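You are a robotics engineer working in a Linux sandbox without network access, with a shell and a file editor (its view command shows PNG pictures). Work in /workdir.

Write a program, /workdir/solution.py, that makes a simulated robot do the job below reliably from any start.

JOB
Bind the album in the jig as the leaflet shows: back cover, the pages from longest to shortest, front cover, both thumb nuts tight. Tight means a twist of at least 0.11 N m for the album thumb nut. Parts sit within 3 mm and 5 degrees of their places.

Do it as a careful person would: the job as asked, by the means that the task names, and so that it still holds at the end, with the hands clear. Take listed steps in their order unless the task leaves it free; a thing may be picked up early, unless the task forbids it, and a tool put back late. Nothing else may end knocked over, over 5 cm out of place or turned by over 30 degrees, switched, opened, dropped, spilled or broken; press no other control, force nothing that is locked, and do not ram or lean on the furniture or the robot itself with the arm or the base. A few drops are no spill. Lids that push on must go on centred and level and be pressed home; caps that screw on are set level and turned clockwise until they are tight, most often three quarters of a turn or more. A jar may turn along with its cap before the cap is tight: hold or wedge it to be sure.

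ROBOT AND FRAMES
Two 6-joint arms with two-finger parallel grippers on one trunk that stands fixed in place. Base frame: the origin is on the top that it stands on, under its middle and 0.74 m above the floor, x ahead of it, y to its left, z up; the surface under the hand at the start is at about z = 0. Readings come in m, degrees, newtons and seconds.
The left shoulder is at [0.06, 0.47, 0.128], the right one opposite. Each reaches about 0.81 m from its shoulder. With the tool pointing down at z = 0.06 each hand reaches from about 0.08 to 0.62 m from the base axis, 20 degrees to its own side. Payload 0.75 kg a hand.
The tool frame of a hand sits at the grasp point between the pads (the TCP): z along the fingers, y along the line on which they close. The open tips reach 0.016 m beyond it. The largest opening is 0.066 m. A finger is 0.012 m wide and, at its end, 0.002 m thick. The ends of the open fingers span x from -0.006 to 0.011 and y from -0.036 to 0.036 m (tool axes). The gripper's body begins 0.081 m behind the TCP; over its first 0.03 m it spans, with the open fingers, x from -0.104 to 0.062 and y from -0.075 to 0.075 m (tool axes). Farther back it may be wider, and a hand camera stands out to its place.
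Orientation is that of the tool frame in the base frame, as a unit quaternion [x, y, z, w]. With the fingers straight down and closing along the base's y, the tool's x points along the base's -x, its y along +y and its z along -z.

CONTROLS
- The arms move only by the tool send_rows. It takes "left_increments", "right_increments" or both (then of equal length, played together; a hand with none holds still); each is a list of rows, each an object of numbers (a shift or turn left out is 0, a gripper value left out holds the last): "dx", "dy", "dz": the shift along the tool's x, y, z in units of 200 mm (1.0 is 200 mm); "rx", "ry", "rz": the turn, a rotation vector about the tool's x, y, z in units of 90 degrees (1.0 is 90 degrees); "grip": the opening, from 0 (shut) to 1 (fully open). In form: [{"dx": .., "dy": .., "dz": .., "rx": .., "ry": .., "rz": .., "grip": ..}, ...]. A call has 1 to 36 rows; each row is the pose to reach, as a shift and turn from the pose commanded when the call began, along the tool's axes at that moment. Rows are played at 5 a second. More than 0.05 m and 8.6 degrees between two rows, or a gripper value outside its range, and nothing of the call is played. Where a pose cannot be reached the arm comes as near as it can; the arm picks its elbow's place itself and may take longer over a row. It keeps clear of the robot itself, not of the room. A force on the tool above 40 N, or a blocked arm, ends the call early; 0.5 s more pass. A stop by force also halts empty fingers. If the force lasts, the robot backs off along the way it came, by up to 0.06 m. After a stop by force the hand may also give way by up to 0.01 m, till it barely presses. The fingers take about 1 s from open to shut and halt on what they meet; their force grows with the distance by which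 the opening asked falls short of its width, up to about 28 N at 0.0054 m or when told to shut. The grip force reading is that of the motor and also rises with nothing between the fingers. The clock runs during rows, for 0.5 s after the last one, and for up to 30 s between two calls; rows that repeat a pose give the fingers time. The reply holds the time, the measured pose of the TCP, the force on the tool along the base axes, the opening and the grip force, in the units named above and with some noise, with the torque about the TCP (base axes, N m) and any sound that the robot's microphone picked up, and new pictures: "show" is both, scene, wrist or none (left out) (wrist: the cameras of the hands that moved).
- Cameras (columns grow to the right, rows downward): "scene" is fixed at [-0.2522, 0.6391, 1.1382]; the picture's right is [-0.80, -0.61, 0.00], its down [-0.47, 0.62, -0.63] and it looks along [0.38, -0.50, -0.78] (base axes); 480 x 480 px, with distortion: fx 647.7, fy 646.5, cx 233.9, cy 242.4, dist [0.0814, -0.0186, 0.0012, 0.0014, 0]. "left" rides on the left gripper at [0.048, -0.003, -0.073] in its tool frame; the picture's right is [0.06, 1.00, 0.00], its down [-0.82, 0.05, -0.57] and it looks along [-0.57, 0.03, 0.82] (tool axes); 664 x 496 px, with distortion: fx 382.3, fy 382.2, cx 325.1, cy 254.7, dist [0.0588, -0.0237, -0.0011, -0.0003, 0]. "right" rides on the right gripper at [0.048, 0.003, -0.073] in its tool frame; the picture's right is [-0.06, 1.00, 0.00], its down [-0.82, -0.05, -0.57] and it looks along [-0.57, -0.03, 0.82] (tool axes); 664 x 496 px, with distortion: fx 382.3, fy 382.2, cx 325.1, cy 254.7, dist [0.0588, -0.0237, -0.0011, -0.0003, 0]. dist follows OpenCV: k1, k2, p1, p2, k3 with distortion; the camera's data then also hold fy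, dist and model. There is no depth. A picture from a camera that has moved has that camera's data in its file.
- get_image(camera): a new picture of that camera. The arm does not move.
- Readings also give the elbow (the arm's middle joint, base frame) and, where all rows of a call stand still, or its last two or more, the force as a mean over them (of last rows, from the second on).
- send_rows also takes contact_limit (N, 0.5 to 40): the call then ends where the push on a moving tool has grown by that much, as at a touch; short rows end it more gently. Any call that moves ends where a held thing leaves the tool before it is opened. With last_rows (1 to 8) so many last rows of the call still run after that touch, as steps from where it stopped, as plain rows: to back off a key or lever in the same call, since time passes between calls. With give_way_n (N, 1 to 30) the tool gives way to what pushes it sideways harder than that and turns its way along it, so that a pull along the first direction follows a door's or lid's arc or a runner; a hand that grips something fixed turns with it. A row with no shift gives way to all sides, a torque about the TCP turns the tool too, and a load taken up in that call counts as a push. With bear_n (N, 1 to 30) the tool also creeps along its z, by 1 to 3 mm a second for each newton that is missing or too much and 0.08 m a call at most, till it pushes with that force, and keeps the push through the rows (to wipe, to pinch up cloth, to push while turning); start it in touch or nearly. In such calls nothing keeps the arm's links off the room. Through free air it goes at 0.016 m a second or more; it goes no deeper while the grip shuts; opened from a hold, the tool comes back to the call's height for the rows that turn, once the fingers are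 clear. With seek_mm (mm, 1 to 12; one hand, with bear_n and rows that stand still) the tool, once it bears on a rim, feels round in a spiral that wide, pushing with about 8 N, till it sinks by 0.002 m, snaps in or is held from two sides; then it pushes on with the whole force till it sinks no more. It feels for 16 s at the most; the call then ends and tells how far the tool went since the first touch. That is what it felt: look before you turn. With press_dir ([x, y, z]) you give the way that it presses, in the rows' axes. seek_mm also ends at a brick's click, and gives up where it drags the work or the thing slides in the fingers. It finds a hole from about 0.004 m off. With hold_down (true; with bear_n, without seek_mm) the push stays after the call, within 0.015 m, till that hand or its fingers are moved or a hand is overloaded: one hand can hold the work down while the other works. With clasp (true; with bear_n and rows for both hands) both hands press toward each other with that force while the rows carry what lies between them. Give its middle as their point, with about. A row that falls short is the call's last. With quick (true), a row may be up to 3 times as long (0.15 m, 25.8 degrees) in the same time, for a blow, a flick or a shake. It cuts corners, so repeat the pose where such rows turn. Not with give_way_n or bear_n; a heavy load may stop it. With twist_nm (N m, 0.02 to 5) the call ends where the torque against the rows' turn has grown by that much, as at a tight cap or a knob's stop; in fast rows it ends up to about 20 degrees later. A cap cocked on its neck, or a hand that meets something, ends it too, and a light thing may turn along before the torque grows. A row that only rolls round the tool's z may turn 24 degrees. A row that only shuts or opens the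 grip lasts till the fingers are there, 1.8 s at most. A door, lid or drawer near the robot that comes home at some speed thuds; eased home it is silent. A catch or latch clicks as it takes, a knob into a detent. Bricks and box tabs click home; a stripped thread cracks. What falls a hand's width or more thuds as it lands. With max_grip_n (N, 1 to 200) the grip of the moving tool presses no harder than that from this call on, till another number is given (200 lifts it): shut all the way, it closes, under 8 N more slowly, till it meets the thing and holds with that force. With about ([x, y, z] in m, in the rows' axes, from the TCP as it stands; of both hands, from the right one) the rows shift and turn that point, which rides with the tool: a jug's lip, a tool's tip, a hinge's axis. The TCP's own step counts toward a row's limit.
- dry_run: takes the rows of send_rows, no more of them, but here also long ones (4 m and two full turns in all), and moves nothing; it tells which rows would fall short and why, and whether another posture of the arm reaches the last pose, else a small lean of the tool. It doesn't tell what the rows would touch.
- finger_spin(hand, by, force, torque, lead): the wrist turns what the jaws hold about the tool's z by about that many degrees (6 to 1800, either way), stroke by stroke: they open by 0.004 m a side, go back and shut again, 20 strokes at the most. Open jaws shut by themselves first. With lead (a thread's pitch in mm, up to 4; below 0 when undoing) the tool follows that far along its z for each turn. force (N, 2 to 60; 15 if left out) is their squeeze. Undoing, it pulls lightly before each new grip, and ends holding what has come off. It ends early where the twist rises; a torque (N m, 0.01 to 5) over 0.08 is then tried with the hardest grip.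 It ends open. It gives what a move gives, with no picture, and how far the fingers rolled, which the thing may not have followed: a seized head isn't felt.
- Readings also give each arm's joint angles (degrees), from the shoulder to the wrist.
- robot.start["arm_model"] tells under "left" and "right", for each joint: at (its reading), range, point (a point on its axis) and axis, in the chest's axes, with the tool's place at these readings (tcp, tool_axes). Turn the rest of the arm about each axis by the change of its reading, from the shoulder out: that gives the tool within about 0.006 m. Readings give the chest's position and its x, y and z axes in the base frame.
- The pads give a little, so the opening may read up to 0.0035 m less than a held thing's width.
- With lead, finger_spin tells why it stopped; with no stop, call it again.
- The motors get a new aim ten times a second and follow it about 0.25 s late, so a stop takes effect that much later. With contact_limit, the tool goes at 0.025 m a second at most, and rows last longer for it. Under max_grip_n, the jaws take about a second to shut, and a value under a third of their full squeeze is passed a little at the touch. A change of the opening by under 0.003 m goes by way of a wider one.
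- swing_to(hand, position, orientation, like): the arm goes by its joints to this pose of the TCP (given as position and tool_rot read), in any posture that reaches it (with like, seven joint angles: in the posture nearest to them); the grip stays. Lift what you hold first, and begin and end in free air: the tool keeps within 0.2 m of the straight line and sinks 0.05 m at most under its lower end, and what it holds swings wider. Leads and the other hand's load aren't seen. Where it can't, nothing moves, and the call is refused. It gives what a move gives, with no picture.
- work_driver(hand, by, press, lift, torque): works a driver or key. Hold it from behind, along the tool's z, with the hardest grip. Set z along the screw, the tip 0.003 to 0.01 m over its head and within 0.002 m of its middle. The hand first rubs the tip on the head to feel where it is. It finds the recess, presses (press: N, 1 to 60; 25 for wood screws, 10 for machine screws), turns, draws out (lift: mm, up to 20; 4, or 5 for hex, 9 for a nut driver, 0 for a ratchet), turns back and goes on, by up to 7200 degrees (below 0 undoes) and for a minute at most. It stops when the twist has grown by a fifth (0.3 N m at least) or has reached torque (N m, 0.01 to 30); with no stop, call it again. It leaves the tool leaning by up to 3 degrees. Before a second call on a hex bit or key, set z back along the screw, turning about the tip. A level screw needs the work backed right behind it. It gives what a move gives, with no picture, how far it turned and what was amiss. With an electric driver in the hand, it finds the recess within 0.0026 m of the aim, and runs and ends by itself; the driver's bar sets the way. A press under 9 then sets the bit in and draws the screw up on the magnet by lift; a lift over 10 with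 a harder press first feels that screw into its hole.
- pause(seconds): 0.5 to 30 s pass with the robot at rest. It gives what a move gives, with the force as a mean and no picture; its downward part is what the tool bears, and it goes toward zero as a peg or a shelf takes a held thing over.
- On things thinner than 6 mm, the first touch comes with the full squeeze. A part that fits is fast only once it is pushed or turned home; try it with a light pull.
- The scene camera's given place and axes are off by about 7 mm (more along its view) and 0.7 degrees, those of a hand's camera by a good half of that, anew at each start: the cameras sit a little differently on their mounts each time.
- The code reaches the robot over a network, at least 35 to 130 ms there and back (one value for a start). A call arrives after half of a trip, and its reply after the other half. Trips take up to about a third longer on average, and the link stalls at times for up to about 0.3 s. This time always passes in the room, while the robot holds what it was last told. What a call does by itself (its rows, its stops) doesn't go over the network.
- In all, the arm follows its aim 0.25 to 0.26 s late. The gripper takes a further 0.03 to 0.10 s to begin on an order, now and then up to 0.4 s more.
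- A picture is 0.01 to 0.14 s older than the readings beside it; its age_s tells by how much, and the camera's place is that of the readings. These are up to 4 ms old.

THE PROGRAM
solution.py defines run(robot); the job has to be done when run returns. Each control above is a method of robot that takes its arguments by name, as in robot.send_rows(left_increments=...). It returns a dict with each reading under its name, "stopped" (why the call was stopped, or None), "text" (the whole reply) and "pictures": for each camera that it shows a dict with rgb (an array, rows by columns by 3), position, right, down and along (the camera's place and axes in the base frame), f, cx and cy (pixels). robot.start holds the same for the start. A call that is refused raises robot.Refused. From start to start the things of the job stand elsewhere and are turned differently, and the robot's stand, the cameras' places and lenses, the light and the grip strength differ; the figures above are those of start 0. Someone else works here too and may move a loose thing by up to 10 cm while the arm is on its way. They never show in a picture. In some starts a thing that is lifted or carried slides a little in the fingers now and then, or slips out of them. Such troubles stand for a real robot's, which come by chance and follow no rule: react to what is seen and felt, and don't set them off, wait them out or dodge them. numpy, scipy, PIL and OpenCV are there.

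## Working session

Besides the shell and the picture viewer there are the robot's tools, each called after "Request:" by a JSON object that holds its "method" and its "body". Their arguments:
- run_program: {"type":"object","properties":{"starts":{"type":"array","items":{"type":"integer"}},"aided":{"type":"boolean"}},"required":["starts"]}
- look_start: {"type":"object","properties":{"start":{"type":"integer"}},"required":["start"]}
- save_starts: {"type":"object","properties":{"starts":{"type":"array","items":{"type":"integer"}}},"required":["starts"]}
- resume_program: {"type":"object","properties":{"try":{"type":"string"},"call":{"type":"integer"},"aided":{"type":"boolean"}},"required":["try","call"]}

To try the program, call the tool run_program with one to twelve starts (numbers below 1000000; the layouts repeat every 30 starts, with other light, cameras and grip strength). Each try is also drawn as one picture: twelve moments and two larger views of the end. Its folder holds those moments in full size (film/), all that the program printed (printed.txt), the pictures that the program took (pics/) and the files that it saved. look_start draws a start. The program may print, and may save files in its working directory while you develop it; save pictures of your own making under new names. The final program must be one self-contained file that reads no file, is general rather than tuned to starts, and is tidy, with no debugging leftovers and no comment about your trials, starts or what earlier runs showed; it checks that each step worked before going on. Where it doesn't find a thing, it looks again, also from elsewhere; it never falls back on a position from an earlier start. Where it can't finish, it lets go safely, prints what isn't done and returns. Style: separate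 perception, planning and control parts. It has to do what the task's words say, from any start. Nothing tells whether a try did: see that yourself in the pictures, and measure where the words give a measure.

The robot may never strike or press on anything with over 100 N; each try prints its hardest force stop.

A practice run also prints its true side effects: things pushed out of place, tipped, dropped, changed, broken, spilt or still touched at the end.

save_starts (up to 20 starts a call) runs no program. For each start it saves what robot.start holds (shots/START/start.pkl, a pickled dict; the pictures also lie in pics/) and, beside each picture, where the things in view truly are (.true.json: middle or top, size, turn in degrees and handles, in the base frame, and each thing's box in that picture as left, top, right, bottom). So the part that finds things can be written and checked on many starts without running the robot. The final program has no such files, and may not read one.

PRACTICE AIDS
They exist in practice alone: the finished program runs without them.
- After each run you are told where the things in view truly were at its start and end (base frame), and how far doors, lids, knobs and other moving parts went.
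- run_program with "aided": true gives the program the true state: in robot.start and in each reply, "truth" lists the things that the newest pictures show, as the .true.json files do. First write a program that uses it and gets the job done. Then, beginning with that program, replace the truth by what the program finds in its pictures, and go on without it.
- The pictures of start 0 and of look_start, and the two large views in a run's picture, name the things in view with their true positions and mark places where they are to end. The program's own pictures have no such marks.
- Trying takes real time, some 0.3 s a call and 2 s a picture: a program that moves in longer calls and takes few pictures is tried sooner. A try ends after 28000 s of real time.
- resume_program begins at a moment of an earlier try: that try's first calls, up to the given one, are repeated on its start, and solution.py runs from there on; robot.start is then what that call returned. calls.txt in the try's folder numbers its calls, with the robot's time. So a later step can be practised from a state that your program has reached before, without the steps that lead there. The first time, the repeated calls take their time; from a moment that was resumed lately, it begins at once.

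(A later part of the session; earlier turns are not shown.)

View /workdir/view/m.png

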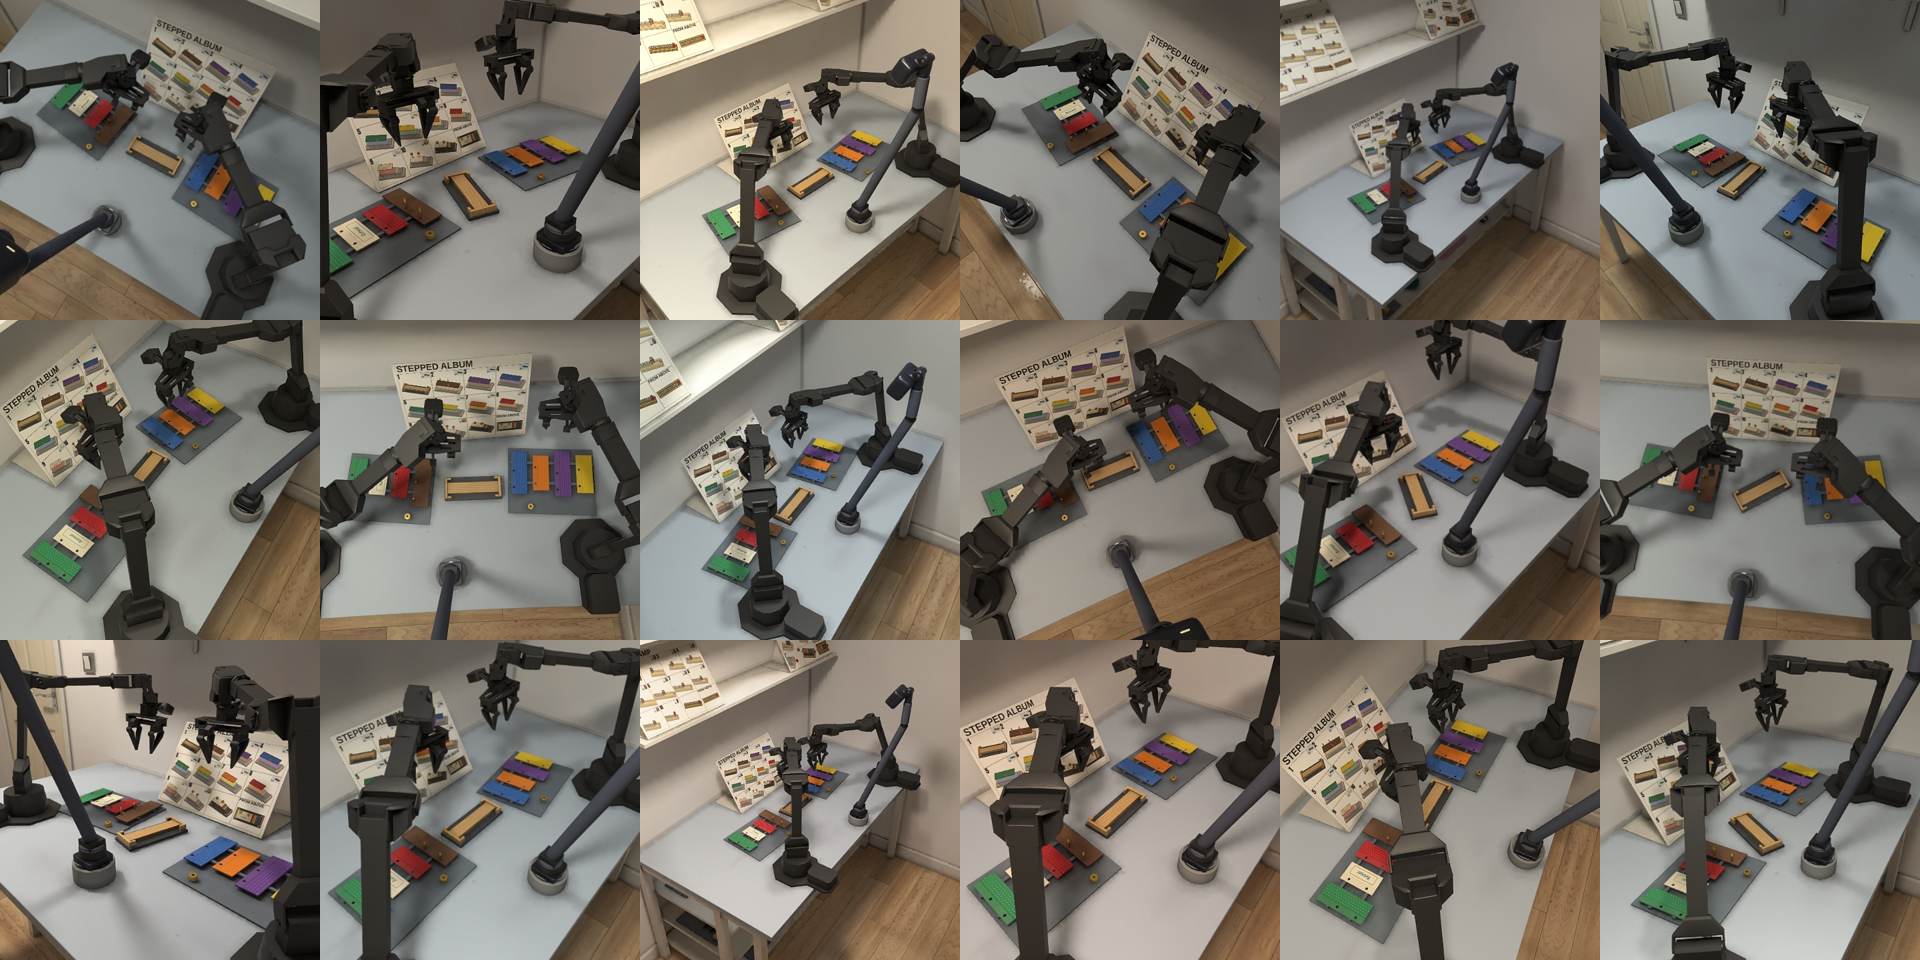

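Request:
{"method": "look_start", "body": {"start": 19}}

```text
t: 0.0
left_position: [0.3506, 0.0325, 0.2117]
left_tool_rot: [0.004, 1.0, 0.01, -0.007]
left_ft_force: [1.1, -0.5, 0.2]
left_torque: [0.03, 0.0, 0.0]
left_finger_gap: 0.066
left_grip_force: 0.2
left_joint angles: [56.4, 43.6, 0.0, 25.5, 0.1, 112.3, 56.0]
left_elbow: [0.1963, 0.2625, 0.3026]
right_position: [0.4238, -0.3436, 0.2147]
right_tool_rot: [-0.003, 1.0, -0.003, -0.01]
right_ft_force: [-0.1, 0.6, -0.2]
right_torque: [0.03, 0.0, 0.01]
right_finger_gap: 0.066
right_grip_force: 0.0
right_joint angles: [19.2, 5.7, 0.0, 85.5, 0.0, 89.9, 18.8]
right_elbow: [0.1433, -0.4406, 0.4218]
chest position: [0.0001, -0.0, 0.1278]
chest axes: [[1.0, 0.0004, 0.0], [-0.0004, 1.0, 0.0], [0.0, 0.0, 1.0]]
pictures: runs/003_start19/pics/000_scene.png, runs/003_start19/pics/000_right.png, runs/003_start19/pics/000_left.png
```

View /workdir/runs/003_start19/pics/000_scene.png

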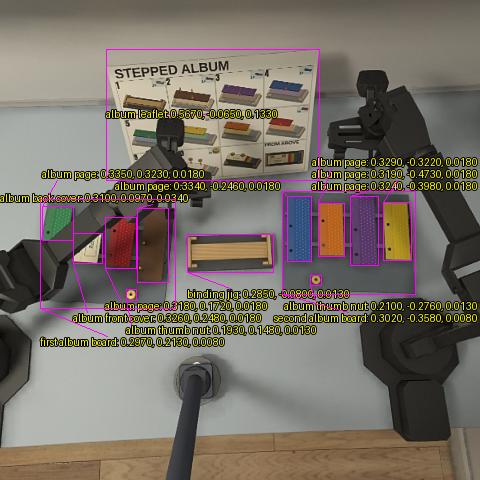

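View /workdir/shots/19/pics/000_left.png

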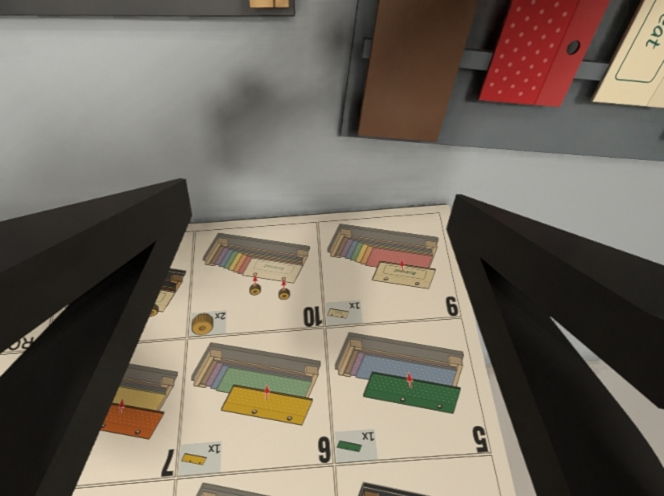

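```bash
cd /workdir; cat > tools/base.py <<'E'
import numpy as np, pickle, os, time
from scipy.spatial.transform import Rotation as Rot
def down(yaw_deg, tilt_deg=0.0):
    """fingers down, camera looking along heading yaw; tilt>0 points the fingers forward"""
    R0=np.diag([-1.,1.,-1.])
    return Rot.from_euler('z',yaw_deg,degrees=True).as_matrix()@Rot.from_euler('y',-tilt_deg,degrees=True).as_matrix()@R0
class Rig:
    def __init__(s,robot):
        s.r=robot; s.last=robot.start; s.log=[]
        s.cmd={h:s.pose(h) for h in('left','right')}
    def pose(s,h):
        return np.array(s.last[h+'_position']),Rot.from_quat(s.last[h+'_tool_rot']).as_matrix()
    def rec(s,tag,r):
        s.last={**s.last,**r}
        s.log.append((tag,{k:v for k,v in r.items()},{h:(c[0].copy(),c[1].copy()) for h,c in s.cmd.items()}))
        return r
    def go(s,h,p,R,grip=None,step=0.04,hold=1,tag='',**kw):
        p0,R0=s.cmd[h]; p=np.array(p,float)
        d=R0.T@(p-p0); rv=Rot.from_matrix(R0.T@R).as_rotvec(degrees=True)
        n=int(max(1,np.ceil(np.linalg.norm(d)/step),np.ceil(np.linalg.norm(rv)/8)))
        rows=[]
        for f in list(np.arange(1,n+1)/n)+[1]*hold:
            row=dict(zip(['dx','dy','dz','rx','ry','rz'],map(float,list(d*f/0.2)+list(rv*f/90))))
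            if grip is not None: row['grip']=grip
            rows.append(row)
        r=s.r.send_rows(**{h+'_increments':rows},**kw)
        s.cmd[h]=(p,R)
        s.rec(tag,r)
        q,Q=s.pose(h)
        print(tag,h,'t',r['t'],'err mm',np.round((q-p)*1000,1),'rot',np.round(Rot.from_matrix(Q@R.T).as_rotvec(degrees=True),2),'F',r[h+'_ft_force'],'gap',r[h+'_finger_gap'],r['stopped'])
        return r
    def save(s):
        pickle.dump(s.log,open('log.pkl','wb'))
E
cat > tools/ex1.py <<'E'
def run(robot):
    print(os.getcwd(),os.listdir('.'), [m for m in dir(robot) if not m.startswith('_')])
    g=Rig(robot)
    g.go('right',[0.25,-0.36,0.25],down(0,-25),show='wrist',tag='rboard')
    g.go('left',[0.36,-0.06,0.2],down(0,35),show='wrist',tag='leaf')
    print(g.log[-1][1]['text'])
    g.go('left',[0.42,0.04,0.2],down(0,35),show='wrist',tag='leaf2')
    g.go('left',[0.29,-0.08,0.15],down(0,-30),show='wrist',tag='jigtop')
    g.go('left',[0.25,-0.08,0.06],down(0,0),show='wrist',tag='jigside')
    g.go('left',[0.285,-0.0,0.07],down(-90,0),show='wrist',tag='jigend')
    g.go('left',[0.3,0.1,0.12],down(0,-30),show='wrist',tag='backtop')
    g.go('left',[0.3,0.12,0.07],down(-90,10),show='wrist',tag='backside')
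    g.go('left',[0.3,0.21,0.2],down(0,-30),show='wrist',tag='lboard')
    g.go('left',[0.193,0.148,0.05],down(0,0),show='wrist',tag='nut')
    g.go('right',[0.33,-0.36,0.14],down(0,-30),show='wrist',tag='rtop')
    g.save()
E
cat tools/base.py tools/ex1.py > solution.py
```

```text
(no output)
```

Request:
{"method": "run_program", "body": {"starts": [19], "aided": true}}

```text
start 19: the program ran to its end; ended at 26 s after 11 calls; force stops 0; side effects: none; picture: runs/004_start19/film.png
truly, at the start (base frame, m): binding jig middle [0.285, -0.08, 0.013], turned -90.0 degrees; album back cover middle [0.31, 0.097, 0.034], turned -6.0 degrees; album page middle [0.324, -0.398, 0.018], turned -4.0 degrees; album page middle [0.334, -0.246, 0.018], turned -4.0 degrees; album page middle [0.335, 0.323, 0.018], turned -6.0 degrees; album page middle [0.319, -0.473, 0.018], turned -4.0 degrees; album page middle [0.329, -0.322, 0.018], turned -4.0 degrees; album page middle [0.318, 0.172, 0.018], turned -6.0 degrees; album front cover middle [0.326, 0.248, 0.018], turned -6.0 degrees; album thumb nut middle [0.193, 0.148, 0.013], turned -96.0 degrees; album thumb nut middle [0.21, -0.276, 0.013], turned -94.0 degrees; second album board middle [0.302, -0.358, 0.008], turned -94.0 degrees; album leaflet middle [0.567, -0.065, 0.133], turned -87.0 degrees; first album board middle [0.297, 0.213, 0.008], turned -96.0 degrees
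truly, at the end (base frame, m): binding jig middle [0.285, -0.08, 0.013], turned -90.0 degrees; album back cover middle [0.31, 0.097, 0.034], turned -6.0 degrees; album page middle [0.324, -0.398, 0.018], turned -4.0 degrees; album page middle [0.334, -0.246, 0.018], turned -4.0 degrees; album page middle [0.335, 0.323, 0.018], turned -6.0 degrees; album page middle [0.319, -0.473, 0.018], turned -4.0 degrees; album page middle [0.329, -0.322, 0.018], turned -4.0 degrees; album page middle [0.318, 0.172, 0.018], turned -6.0 degrees; album front cover middle [0.326, 0.248, 0.018], turned -6.0 degrees; album thumb nut middle [0.193, 0.148, 0.013], turned -96.0 degrees; album thumb nut middle [0.21, -0.276, 0.013], turned -94.0 degrees; first album board middle [0.297, 0.213, 0.008], turned -96.0 degrees; second album board middle [0.302, -0.358, 0.008], turned -94.0 degrees; album leaflet middle [0.567, -0.065, 0.133], turned -87.0 degrees
/workdir/runs/004_start19 ['.link', 'solution.py', 'printed.txt', 'pics'] ['Refused', 'start']
rboard right t 2.2 err mm [ 2.2 -2.9 -2. ] rot [ 0.14 -0.76  0.09] F [4.9, 0.4, 1.7] gap 0.066 None
leaf left t 4.0 err mm [-0.7  3.8 -1.1] rot [ 0.03 -0.02 -0.11] F [-2.6, 8.6, -1.3] gap 0.066 None
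t: 4.0
left_position: [0.3593, -0.0562, 0.1989]
left_tool_rot: [0.001, 0.954, 0.0, 0.301]
left_ft_force: [-2.6, 8.6, -1.3]
left_torque: [-0.04, 0.03, -0.06]
left_finger_gap: 0.066
left_grip_force: 0.1
left_joint angles: [70.7, 53.0, 0.0, 17.3, -32.9, 95.6, 62.9]
left_elbow: [0.1495, 0.2122, 0.2615]
right_position: [0.2518, -0.3627, 0.2479]
right_tool_rot: [-0.001, 0.978, 0.0, -0.21]
right_ft_force: [4.5, 1.8, 1.1]
right_torque: [0.06, -0.08, 0.05]
right_finger_gap: 0.066
right_grip_force: 0.2
right_joint angles: [21.4, -12.2, 0.0, 103.0, 9.3, 111.9, 23.0]
right_elbow: [0.0563, -0.4733, 0.4369]
left joints allow a turn about the tool's z of: [0.0, 0.0]
chest position: [0.0001, -0.0, 0.1278]
chest axes: [[1.0, 0.0, 0.0], [0.0, 1.0, 0.0], [0.0, 0.0, 1.0]]
leaf2 left t 5.5 err mm [ 0.7  1.1 -6.3] rot [0.48 0.31 0.39] F [6.4, -10.8, 2.1] gap 0.066 None
jigtop left t 7.2 err mm [75.9 72.7 34.1] rot [ -0.26 -39.52  -0.05] F [-4.4, 8.0, -1.6] gap 0.066 None
jigside left t 8.9 err mm [146.5  75.9  20.5] rot [  0.35 -39.01   0.23] F [4.4, -9.1, -0.6] gap 0.066 None
jigend left t 12.2 err mm [127.   73.1  39.1] rot [  0.33 -39.     0.08] F [3.1, -7.2, -1.7] gap 0.066 None
backtop left t 15.3 err mm [95.5 70.8 39.8] rot [ -0.26 -38.83  -0.53] F [6.1, -6.7, 0.3] gap 0.066 None
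backside left t 18.8 err mm [124.8  71.4  51.2] rot [ -0.23 -38.86   0.41] F [4.4, -6.6, -1.4] gap 0.066 None
lboard left t 22.1 err mm [40.  72.3 19.4] rot [ -0.18 -38.49  -0.68] F [-0.5, -0.3, -3.9] gap 0.066 None
nut left t 24.0 err mm [165.5  71.6  -2.7] rot [ -0.82 -39.77   0.82] F [0.9, -0.5, 3.1] gap 0.066 None
rtop right t 25.5 err mm [-1.4 -0.1  1.6] rot [-0.22 -0.09  0.06] F [-5.7, -0.6, -0.6] gap 0.066 None
```

```bash
cd /workdir; ls runs/004_start19 runs/004_start19/pics; cat runs/004_start19/calls.txt; python3 -c "
import pickle
L=pickle.load(open('runs/004_start19/log.pkl','rb'))
print(L[3][1]['text']); print(L[3][1].keys()); print(L[3][1]['truth'])"
```

```text
runs/004_start19:
calls.txt
film
film.png
log.pkl
pics
printed.txt
solution.py

runs/004_start19/pics:
000_left.json
000_left.png
000_right.json
000_right.png
000_scene.json
000_scene.png
001_right.json
001_right.png
002_left.json
002_left.png
003_left.json
003_left.png
005_left.json
005_left.png
006_left.json
006_left.png
007_left.json
007_left.png
009_left.json
009_left.png
010_left.json
010_left.png
012_left.json
012_left.png
013_left.json
013_left.png
015_right.json
015_right.png
1 2.2 s send_rows
2 4.0 s send_rows
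3 5.5 s send_rows
4 7.2 s send_rows
5 8.9 s send_rows
6 12.2 s send_rows
7 15.3 s send_rows
8 18.8 s send_rows
9 22.1 s send_rows
10 24.0 s send_rows
11 25.5 s send_rows
t: 7.2
left_position: [0.3659, -0.0073, 0.1841]
left_tool_rot: [0.001, 0.997, -0.002, 0.083]
left_ft_force: [-4.4, 8.0, -1.6]
left_torque: [-0.02, -0.07, 0.1]
left_finger_gap: 0.066
left_grip_force: 0.0
left_joint angles: [60.2, 51.0, 0.0, 17.4, -8.4, 106.6, 57.2]
left_elbow: [0.1922, 0.2351, 0.2695]
left hand out of reach, approached as far as the arm can: row 4 (row 4: the arm is stretched; short by 0.009 m and 3.0 degrees)
right_position: [0.2517, -0.3629, 0.2482]
right_tool_rot: [-0.001, 0.977, 0.0, -0.211]
right_ft_force: [3.8, 1.4, 1.3]
right_torque: [0.09, -0.05, 0.06]
right_finger_gap: 0.066
right_grip_force: 0.1
right_joint angles: [21.4, -12.3, 0.0, 103.0, 9.3, 111.9, 23.0]
right_elbow: [0.0563, -0.4733, 0.4369]
left joints allow a turn about the tool's z of: [230.0, -110.0]
chest position: [0.0001, -0.0, 0.1278]
chest axes: [[1.0, 0.0, 0.0], [0.0, 1.0, 0.0], [0.0, 0.0, 1.0]]
dict_keys(['stopped', 'text', 't', 'left_position', 'left_tool_rot', 'left_ft_force', 'left_torque', 'left_finger_gap', 'left_grip_force', 'left_joint angles', 'left_elbow', 'left hand out of reach, approached as far as the arm can', 'right_position', 'right_tool_rot', 'right_ft_force', 'right_torque', 'right_finger_gap', 'right_grip_force', 'right_joint angles', 'right_elbow', "left joints allow a turn about the tool's z of", 'chest position', 'chest axes', 'truth', 'pictures'])
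[{'name': 'binding jig', 'centre': [0.285, -0.08, 0.013], 'size': [0.2, 0.084, 0.027], 'yaw': -90.0, 'tilt': 0, 'foot_top_z': [0.0, 0.027]}, {'name': 'album back cover', 'centre': [0.31, 0.097, 0.034], 'size': [0.176, 0.056, 0.035], 'yaw': -6.0, 'tilt': 0, 'foot_top_z': [0.016, 0.051]}, {'name': 'album page', 'centre': [0.324, -0.398, 0.018], 'size': [0.168, 0.056, 0.003], 'yaw': -4.0, 'tilt': 0, 'foot_top_z': [0.016, 0.019]}, {'name': 'album page', 'centre': [0.334, -0.246, 0.018], 'size': [0.158, 0.056, 0.003], 'yaw': -4.0, 'tilt': 0, 'foot_top_z': [0.016, 0.019]}, {'name': 'album page', 'centre': [0.335, 0.323, 0.018], 'size': [0.148, 0.056, 0.003], 'yaw': -6.0, 'tilt': 0, 'foot_top_z': [0.016, 0.019]}, {'name': 'album page', 'centre': [0.319, -0.473, 0.018], 'size': [0.138, 0.056, 0.003], 'yaw': -4.0, 'tilt': 0, 'foot_top_z': [0.016, 0.019]}, {'name': 'album page', 'centre': [0.329, -0.322, 0.018], 'size': [0.128, 0.056, 0.003], 'yaw': -4.0, 'tilt': 0, 'foot_top_z': [0.016, 0.019]}, {'name': 'album page', 'centre': [0.318, 0.172, 0.018], 'size': [0.118, 0.056, 0.003], 'yaw': -6.0, 'tilt': 0, 'foot_top_z': [0.016, 0.019]}, {'name': 'album front cover', 'centre': [0.326, 0.248, 0.018], 'size': [0.108, 0.056, 0.003], 'yaw': -6.0, 'tilt': 0, 'foot_top_z': [0.016, 0.019]}, {'name': 'album thumb nut', 'centre': [0.193, 0.148, 0.013], 'size': [0.022, 0.022, 0.014], 'yaw': -96.0, 'tilt': 0, 'foot_top_z': [0.006, 0.02]}, {'name': 'album thumb nut', 'centre': [0.21, -0.276, 0.013], 'size': [0.022, 0.022, 0.014], 'yaw': -94.0, 'tilt': 0, 'foot_top_z': [0.006, 0.02]}, {'name': 'album leaflet', 'centre': [0.567, -0.065, 0.133], 'size': [0.42, 0.193, 0.265], 'yaw': -87.0, 'tilt': 0, 'foot_top_z': [0.0, 0.265]}, {'name': 'second album board', 'centre': [0.302, -0.358, 0.008], 'size':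 [0.304, 0.24, 0.016], 'yaw': -94.0, 'tilt': 0, 'foot_top_z': [0.0, 0.016]}, {'name': 'first album board', 'centre': [0.297, 0.213, 0.008], 'size': [0.304, 0.24, 0.016], 'yaw': -96.0, 'tilt': 0, 'foot_top_z': [0.0, 0.016]}]
```

```bash
cd /workdir; cat > tools/mont.py <<'E'
import sys
from PIL import Image, ImageDraw
out=sys.argv[1]; cols=int(sys.argv[2]); sc=float(sys.argv[3]); fs=sys.argv[4:]
ims=[Image.open(f).convert('RGB') for f in fs]
w=int(max(i.width for i in ims)*sc); h=int(max(i.height for i in ims)*sc)
im=Image.new('RGB',(w*cols,h*((len(ims)+cols-1)//cols)))
for k,(i,f) in enumerate(zip(ims,fs)):
    j=i.resize((int(i.width*sc),int(i.height*sc)),Image.LANCZOS)
    ImageDraw.Draw(j).text((3,3),f.split('/')[-1],fill=(255,255,0))
    im.paste(j,((k%cols)*w,(k//cols)*h))
im.save(out)
E
P=runs/004_start19/pics; python3 - <<'E'
from PIL import Image
P='/workdir/runs/004_start19/pics/'
Image.open(P+'002_left.png').rotate(180).resize((1328,992),Image.LANCZOS).save('/workdir/view/a.png')
E
python3 tools/mont.py view/m.png 2 1 $P/001_right.png $P/015_right.png $P/007_left.png $P/010_left.png
```

```text
(no output)
```

View /workdir/view/m.png

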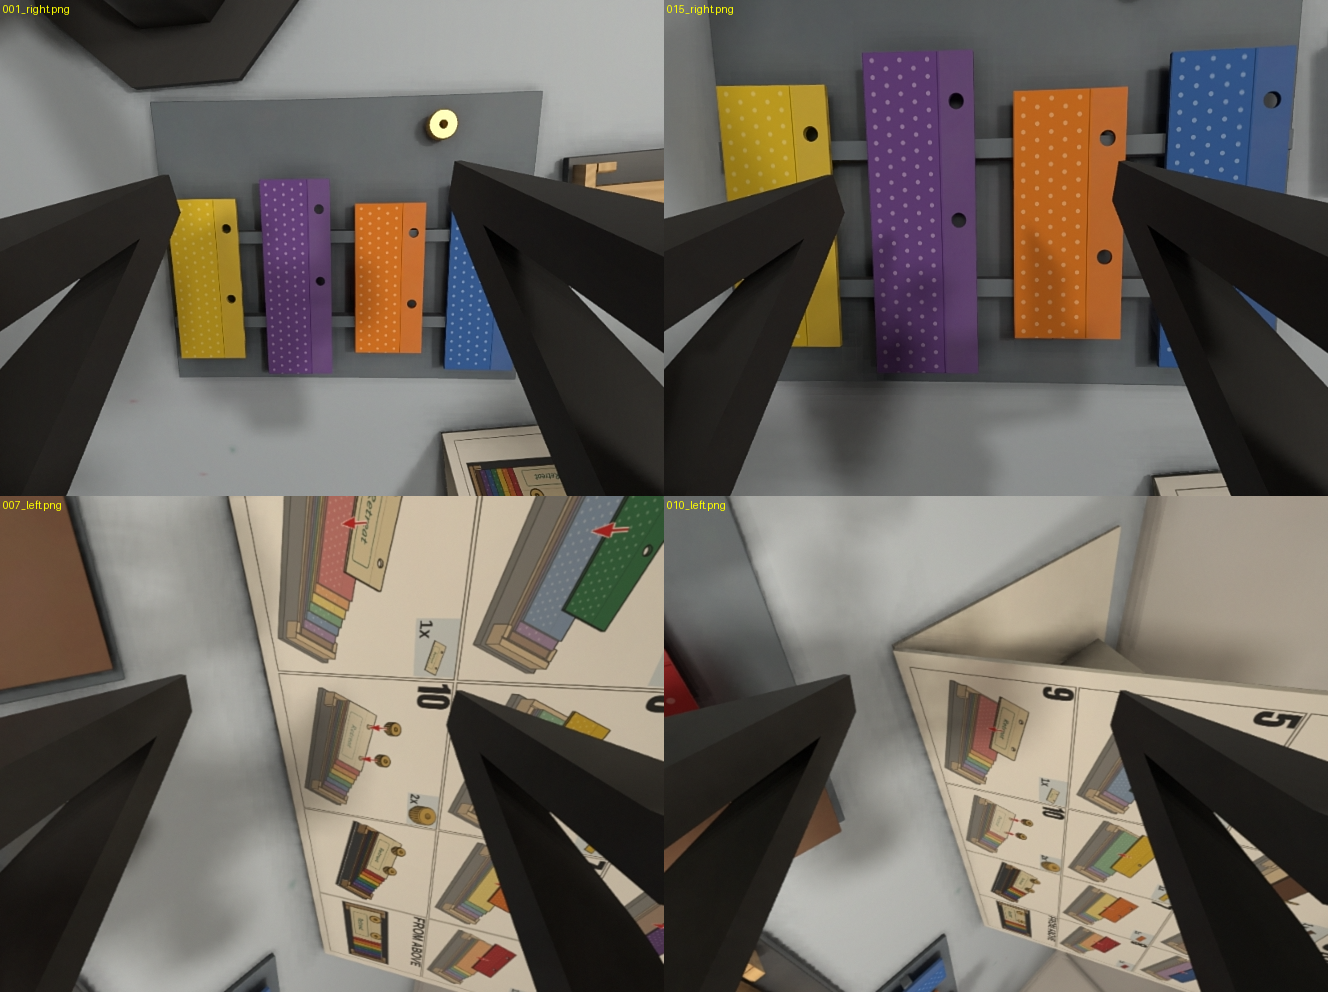

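```bash
cd /workdir; cat > tools/kin.py <<'E'
class Kin:
    def __init__(s,model,chest):
        idx=[0,1,3,4,5,6]
        s.idx=idx
        s.at=np.array(model['at'])[idx]; s.rng=np.array(model['range'])[idx]
        s.pt=np.array(model['point'])[idx]+chest; s.ax=np.array(model['axis'])[idx]
        s.ax/=np.linalg.norm(s.ax,axis=1)[:,None]
        s.p0=np.array(model['tcp'])+chest
        s.R0=Rot.from_matrix(np.array(model['tool_axes']).T).as_matrix()
    def fk(s,q,jac=False):
        R=np.eye(3); t=np.zeros(3); P=[];A=[]
        for a,p,d in zip(s.ax,s.pt,np.radians(np.array(q)-s.at)):
            P.append(R@p+t); A.append(R@a)
            M=Rot.from_rotvec(a*d).as_matrix()
            t=R@(p-M@p)+t; R=R@M
        p=R@s.p0+t
        if jac:
            A=np.array(A);P=np.array(P)
            return p,R@s.R0,np.vstack([np.cross(A,p-P).T,A.T]),P
        return p,R@s.R0
    def ik(s,p,R,q0):
        q=np.array(q0,float)
        for i in range(60):
            a,B,J,_=s.fk(q,True)
            e=np.r_[p-a,0.2*Rot.from_matrix(R@B.T).as_rotvec()]
            if np.linalg.norm(e)<1e-5: break
            J=J*np.r_[1,1,1,.2,.2,.2][:,None]
            dq=np.degrees(J.T@np.linalg.solve(J@J.T+1e-5*np.eye(6),e))
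            dq*=min(1,20/np.abs(dq).max())
            q=np.clip(q+dq,s.rng[:,0],s.rng[:,1])
        return q,np.linalg.norm(e)
E
cat > tools/t1.py <<'E'
exec(open('tools/base.py').read()); exec(open('tools/kin.py').read())
d=pickle.load(open('shots/19/start.pkl','rb'))
L=pickle.load(open('runs/004_start19/log.pkl','rb'))
for h in ['left','right']:
    k=Kin(d['arm_model'][h],np.array(d['chest position']))
    print(np.round(k.fk([0]*6,True)[3],4),k.fk([0]*6))
    for tag,r,c in L:
        q=np.array(r[h+'_joint angles'])[k.idx]
        p,R=k.fk(q)
        print(h,np.round((p-r[h+'_position'])*1000,1),np.round(Rot.from_matrix(R@Rot.from_quat(r[h+'_tool_rot']).as_matrix().T).as_rotvec(degrees=True),2),q)
k=Kin(d['arm_model']['left'],np.array(d['chest position']))
for z in [0.02,0.04,0.07,0.1,0.15]:
  for tilt in [-30,-15,0,10,20,30]:
    q=k.at; 
    out=[]
    for r in np.arange(0.2,0.8,0.005):
        q1,e=k.ik(np.array([0.06+r,0.47,z]),down(0,tilt),np.r_[0,10,70,0,90,0] if not out else q)
        if e<1e-4: out.append(r); q=q1
    print(z,tilt,round(min(out),3),round(max(out),3),np.round(q))
E
python3 tools/t1.py
```

```text
[[0.0601 0.47   0.0798]
 [0.0601 0.47   0.1278]
 [0.1196 0.4699 0.4278]
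 [0.1196 0.47   0.6278]
 [0.1196 0.47   0.7278]
 [0.1195 0.47   0.8325]] (array([0.11942861, 0.46998797, 0.92755875]), array([[ 9.99999195e-01,  9.57447862e-04, -8.32154285e-04],
       [-9.57469876e-04,  9.99999541e-01, -2.60562305e-05],
       [ 8.32128956e-04,  2.68529722e-05,  9.99999653e-01]]))
left [ 0.3 -0.2 -0.3] [-0.01  0.07  0.07] [5.640e+01 4.360e+01 2.600e+01 1.000e-01 1.117e+02 5.600e+01]
left [-0.3 -0.5 -0.6] [ 0.1   0.02 -0.14] [ 70.7  53.   17.3 -32.9  95.6  62.9]
left [ 0.  -0.1  0.1] [-0.03 -0.07 -0.02] [ 60.2  28.8  62.  -31.4  73.4  65.3]
left [-0.1 -0.2 -0.3] [ 0.09  0.1  -0.08] [ 60.2  51.   17.4  -8.4 106.6  57.2]
left [-0.  -0.3 -0.2] [-0.05 -0.04 -0.09] [ 66.1  38.6  68.8 -40.9  61.9  82.7]
left [ 0.1 -0.3  0.3] [-0.04 -0.    0.05] [ 60.4  24.7  87.  -42.1  55.2  -8.7]
left [-0.2  0.1 -0.1] [-0.02  0.05  0.  ] [44.4 14.  85.1 -6.2 74.6 45.1]
left [ 0.2 -0.3  0. ] [-0.01  0.04  0.02] [ 45.3   4.4 115.2 -39.1  30.2 -18.8]
left [-0.  -0.5  0.2] [-0.02 -0.03 -0.04] [ 36.9  -8.7 101.8  -5.1  80.1  36.7]
left [ 0.1  0.4 -0.7] [ 0.05 -0.06 -0.  ] [ 55.5   7.  129.7 -63.7  35.7 107.6]
left [ 0.   0.1 -0.6] [-0.03  0.02  0.03] [ 55.6   7.  129.9 -64.   35.6 108. ]
[[ 0.0601 -0.47    0.0798]
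 [ 0.0601 -0.47    0.1278]
 [ 0.1196 -0.47    0.4278]
 [ 0.1196 -0.47    0.6278]
 [ 0.1196 -0.47    0.7279]
 [ 0.1197 -0.47    0.8327]] (array([ 0.11954406, -0.4699421 ,  0.92763076]), array([[ 9.99999498e-01, -6.82108628e-04, -7.33458271e-04],
       [ 6.82153821e-04,  9.99999765e-01,  6.13674766e-05],
       [ 7.33416240e-04, -6.18677772e-05,  9.99999729e-01]]))
right [ 0.3  0.  -0. ] [-0.09  0.07  0.  ] [ 21.3 -12.2 102.9   9.3 111.9  22.9]
right [ 0.2  0.1 -0.3] [-0.05  0.16 -0.01] [ 21.4 -12.2 103.    9.3 111.9  23. ]
right [-0.1  0.2 -0.2] [-0.02 -0.06 -0.01] [ 21.4 -12.3 103.    9.3 111.9  23. ]
right [ 0.1  0.2 -0.2] [-0.02 -0.06 -0.01] [ 21.4 -12.3 103.    9.3 111.9  23. ]
right [-0.1  0.1 -0.5] [-0.05  0.03 -0.01] [ 21.4 -12.3 103.1   9.3 111.9  23. ]
right [ 0.1  0.1 -0.2] [ 0.02  0.01 -0.02] [ 21.4 -12.3 103.1   9.3 112.   23. ]
right [ 0.3  0.1 -0.1] [ 0.02  0.01 -0.02] [ 21.4 -12.3 103.1   9.3 112.   23. ]
right [-0.1  0.3 -0.1] [0.02 0.01 0.08] [ 21.5 -12.4 103.2   9.3 112.   23. ]
right [0.1 0.1 0.1] [-0.02  0.01 -0.01] [ 21.5 -12.4 103.2   9.3 112.   23.1]
right [0.2 0.1 0.1] [-0.02  0.01 -0.01] [ 21.5 -12.4 103.2   9.3 112.   23.1]
right [ 0.3  0.1 -0.3] [ 0.05 -0.04 -0.06] [ 16.7   8.3 101.5   8.2  99.   15.9]
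0.02 -30 0.2 0.5 [ -0.  67.  22.  -0. 121.  -0.]
0.02 -15 0.2 0.545 [ -0.  65.  23.  -0. 107.  -0.]
0.02 0 0.2 0.595 [-0. 64. 24. -0. 92. -0.]
0.02 10 0.2 0.63 [-0. 64. 24. -0. 82. -0.]
0.02 20 0.2 0.665 [-0. 65. 24. -0. 71. -0.]
0.02 30 0.2 0.7 [-0. 68. 21. -0. 61. -0.]
0.04 -30 0.2 0.495 [ -0.  63.  26.  -0. 121.  -0.]
0.04 -15 0.2 0.545 [ -0.  68.  13.  -0. 114.  -0.]
0.04 0 0.2 0.595 [-0. 66. 16. -0. 98. -0.]
0.04 10 0.2 0.63 [-0. 66. 17. -0. 88. -0.]
0.04 20 0.2 0.665 [-0. 66. 18. -0. 76. -0.]
0.04 30 0.2 0.695 [-0. 64. 26. -0. 61. -0.]
0.07 -30 0.2 0.49 [ -0.  60.  26.  -0. 124.  -0.]
0.07 -15 0.2 0.535 [ -0.  59.  24.  -0. 111.  -0.]
0.07 0 0.2 0.585 [-0. 59. 24. -0. 97. -0.]
0.07 10 0.2 0.62 [-0. 59. 25. -0. 86. -0.]
0.07 20 0.2 0.66 [-0. 65. 14. -0. 81. -0.]
0.07 30 0.2 0.69 [-0. 61. 25. -0. 64. -0.]
0.1 -30 0.2 0.48 [ -0.  55.  30.  -0. 125.  -0.]
0.1 -15 0.2 0.53 [ -0.  59.  19.  -0. 117.  -0.]
0.1 0 0.2 0.58 [ -0.  59.  18.  -0. 103.  -0.]
0.1 10 0.2 0.615 [-0. 58. 19. -0. 92. -0.]
0.1 20 0.2 0.65 [-0. 58. 22. -0. 80. -0.]
0.1 30 0.2 0.685 [-0. 59. 23. -0. 68. -0.]
0.15 -30 0.2 0.455 [ -0.  46.  39.  -0. 125.  -0.]
0.15 -15 0.2 0.51 [ -0.  51.  25.  -0. 119.  -0.]
0.15 0 0.2 0.56 [ -0.  51.  24.  -0. 105.  -0.]
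0.15 10 0.2 0.595 [-0. 51. 25. -0. 94. -0.]
0.15 20 0.2 0.635 [-0. 54. 20. -0. 86. -0.]
0.15 30 0.2 0.67 [-0. 54. 23. -0. 73. -0.]
```

```bash
cd /workdir; python3 - <<'E'
s=open('tools/base.py').read()
s=s.replace("""        s.cmd[h]=(p,R)
        s.rec(tag,r)
""","""        s.cmd[h]=(p,R)
        s.rec(tag,r)
        if r['stopped'] or any('out of reach' in k for k in r):
            s.cmd[h]=s.pose(h); print('RESYNC',[ (k,v) for k,v in r.items() if 'reach' in k])
""")
open('tools/base.py','w').write(s)
E
cat > tools/ex1.py <<'E'
def run(robot):
    g=Rig(robot)
    g.go('left',[0.3,0.21,0.2],down(0,-25),show='wrist',tag='lboard')
    g.go('right',[0.36,-0.1,0.2],down(0,35),show='wrist',tag='leaf')
    g.go('right',[0.42,-0.17,0.12],down(0,30),show='wrist',tag='leaf2')
    g.go('right',[0.29,-0.1,0.12],down(0,-20),show='wrist',tag='jigtop')
    g.go('right',[0.25,-0.08,0.06],down(0,0),show='wrist',tag='jigside')
    g.go('right',[0.285,-0.15,0.07],down(90,0),show='wrist',tag='jigend')
    g.go('right',[0.285,-0.1,0.12],down(90,-15),show='wrist',tag='jigend2')
    g.go('right',[0.285,-0.03,0.06],down(90,0),show='wrist',tag='jigend3')
    g.go('right',[0.22,-0.15,0.05],down(0,30),show='wrist',tag='jiglow')
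    g.go('right',[0.25,-0.3,0.2],down(0,0),tag='away')
    g.go('left',[0.3,0.1,0.12],down(0,-25),show='wrist',tag='backtop')
    g.go('left',[0.3,0.13,0.08],down(-90,20),show='wrist',tag='backside')
    g.go('left',[0.3,0.3,0.1],down(0,-25),show='wrist',tag='lboard')
    g.go('left',[0.193,0.148,0.05],down(0,0),show='wrist',tag='nut')
    g.save()
E
cat tools/base.py tools/ex1.py > solution.py
```

```text
(no output)
```

Request:
{"method": "run_program", "body": {"starts": [19], "aided": true}}

```text
start 19: the program ran to its end; ended at 30 s after 14 calls; force stops 0; side effects: none; picture: runs/005_start19/film.png
truly, at the start (base frame, m): binding jig middle [0.285, -0.08, 0.013], turned -90.0 degrees; album back cover middle [0.31, 0.097, 0.034], turned -6.0 degrees; album page middle [0.324, -0.398, 0.018], turned -4.0 degrees; album page middle [0.334, -0.246, 0.018], turned -4.0 degrees; album page middle [0.335, 0.323, 0.018], turned -6.0 degrees; album page middle [0.319, -0.473, 0.018], turned -4.0 degrees; album page middle [0.329, -0.322, 0.018], turned -4.0 degrees; album page middle [0.318, 0.172, 0.018], turned -6.0 degrees; album front cover middle [0.326, 0.248, 0.018], turned -6.0 degrees; album thumb nut middle [0.193, 0.148, 0.013], turned -96.0 degrees; album thumb nut middle [0.21, -0.276, 0.013], turned -94.0 degrees; second album board middle [0.302, -0.358, 0.008], turned -94.0 degrees; album leaflet middle [0.567, -0.065, 0.133], turned -87.0 degrees; first album board middle [0.297, 0.213, 0.008], turned -96.0 degrees
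truly, at the end (base frame, m): binding jig middle [0.285, -0.08, 0.013], turned -90.0 degrees; album back cover middle [0.31, 0.097, 0.034], turned -6.0 degrees; album page middle [0.324, -0.398, 0.018], turned -4.0 degrees; album page middle [0.334, -0.246, 0.018], turned -4.0 degrees; album page middle [0.335, 0.323, 0.018], turned -6.0 degrees; album page middle [0.319, -0.473, 0.018], turned -4.0 degrees; album page middle [0.329, -0.322, 0.018], turned -4.0 degrees; album page middle [0.318, 0.172, 0.018], turned -6.0 degrees; album front cover middle [0.326, 0.248, 0.018], turned -6.0 degrees; album thumb nut middle [0.193, 0.148, 0.013], turned -96.0 degrees; album thumb nut middle [0.21, -0.276, 0.013], turned -94.0 degrees; first album board middle [0.297, 0.213, 0.008], turned -96.0 degrees; second album board middle [0.302, -0.358, 0.008], turned -94.0 degrees; album leaflet middle [0.567, -0.065, 0.133], turned -87.0 degrees
lboard left t 1.9 err mm [ 0.6 -4.  -3.4] rot [-0.2  -0.04  0.16] F [6.6, -6.1, 1.0] gap 0.066 None
leaf right t 4.2 err mm [-0.9 -2.5 -1.3] rot [-0.94 -0.38  0.31] F [-3.6, -5.9, -1.5] gap 0.066 None
leaf2 right t 5.8 err mm [1.1 0.2 5.7] rot [-0.02 -0.74 -0.36] F [0.2, 0.8, 2.7] gap 0.066 None
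jigtop right t 8.0 err mm [ 4.6 -0.4 -1.2] rot [-0.76 -0.66 -0.33] F [-5.9, -7.0, -1.8] gap 0.066 None
jigside right t 9.4 err mm [ 3.1  0.1 -7.1] rot [-1.15 -0.23  0.34] F [3.4, 7.4, -1.2] gap 0.066 None
jigend right t 12.6 err mm [ 0.7  0.9 -4.8] rot [-0.81 -0.49 -0.4 ] F [3.5, 5.4, -1.7] gap 0.066 None
jigend2 right t 13.7 err mm [-0.7 -1.7 -1. ] rot [-0.37 -0.53  0.32] F [-3.9, -7.4, -1.7] gap 0.066 None
jigend3 right t 15.1 err mm [ 2.3 -2.   0.9] rot [-0.57 -0.89 -0.16] F [-0.4, -2.1, 0.9] gap 0.066 None
jiglow right t 18.2 err mm [ 4.  -2.1 -2.2] rot [-0.95 -0.74 -0.02] F [2.5, 6.8, -2.1] gap 0.066 None
away right t 20.2 err mm [-1.1 -1.7 -3.2] rot [-0.57 -0.23 -0.23] F [0.4, 1.4, -2.5] gap 0.066 None
backtop left t 21.8 err mm [-0.1  3.1  3.1] rot [-0.16 -0.18 -0.2 ] F [-5.7, 7.6, -0.2] gap 0.066 None
backside left t 25.1 err mm [-2.1 -1.2 -2.1] rot [-0.03  0.17  0.05] F [4.6, -5.9, 0.4] gap 0.066 None
lboard left t 28.5 err mm [-4.3 -1.9 -0.3] rot [-0.71 -0.04 -0.55] F [-5.7, 1.8, -1.2] gap 0.066 None
nut left t 30.4 err mm [-1.4  2.6 -0.7] rot [-0.23 -0.23  0.11] F [-1.4, 5.9, -0.2] gap 0.066 None
```

```bash
cd /workdir; P=runs/005_start19/pics; ls $P/*.png; cat > tools/ld.py <<'E'
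import pickle,sys,numpy as np,cv2
from PIL import Image
def load(run):
    import glob
    return pickle.load(open(glob.glob(f'/workdir/runs/{run:03d}_*/log.pkl')[0],'rb'))
E
python3 - <<'E'
import sys; sys.path.insert(0,'/workdir/tools')
from ld import *
L=load(5)
for i,(t,r,c) in enumerate(L):
    for h,p in r.get('pictures',{}).items():
        Image.fromarray(p['rgb']).save(f'/workdir/view/e{i}_{t}.png')
Image.open('/workdir/view/e1_leaf.png').rotate(180).crop((100,60,600,496)).resize((1250,1090),Image.LANCZOS).save('/workdir/view/a.png')
E
python3 tools/mont.py view/m.png 2 1 view/e3_* view/e4_* view/e5_* view/e6_* view/e7_* view/e8_*
```

```text
runs/005_start19/pics/000_left.png
runs/005_start19/pics/000_right.png
runs/005_start19/pics/000_scene.png
runs/005_start19/pics/001_left.png
runs/005_start19/pics/002_right.png
runs/005_start19/pics/003_right.png
runs/005_start19/pics/005_right.png
runs/005_start19/pics/006_right.png
runs/005_start19/pics/007_right.png
runs/005_start19/pics/009_right.png
runs/005_start19/pics/010_right.png
runs/005_start19/pics/011_right.png
runs/005_start19/pics/014_left.png
runs/005_start19/pics/015_left.png
runs/005_start19/pics/017_left.png
runs/005_start19/pics/018_left.png
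```

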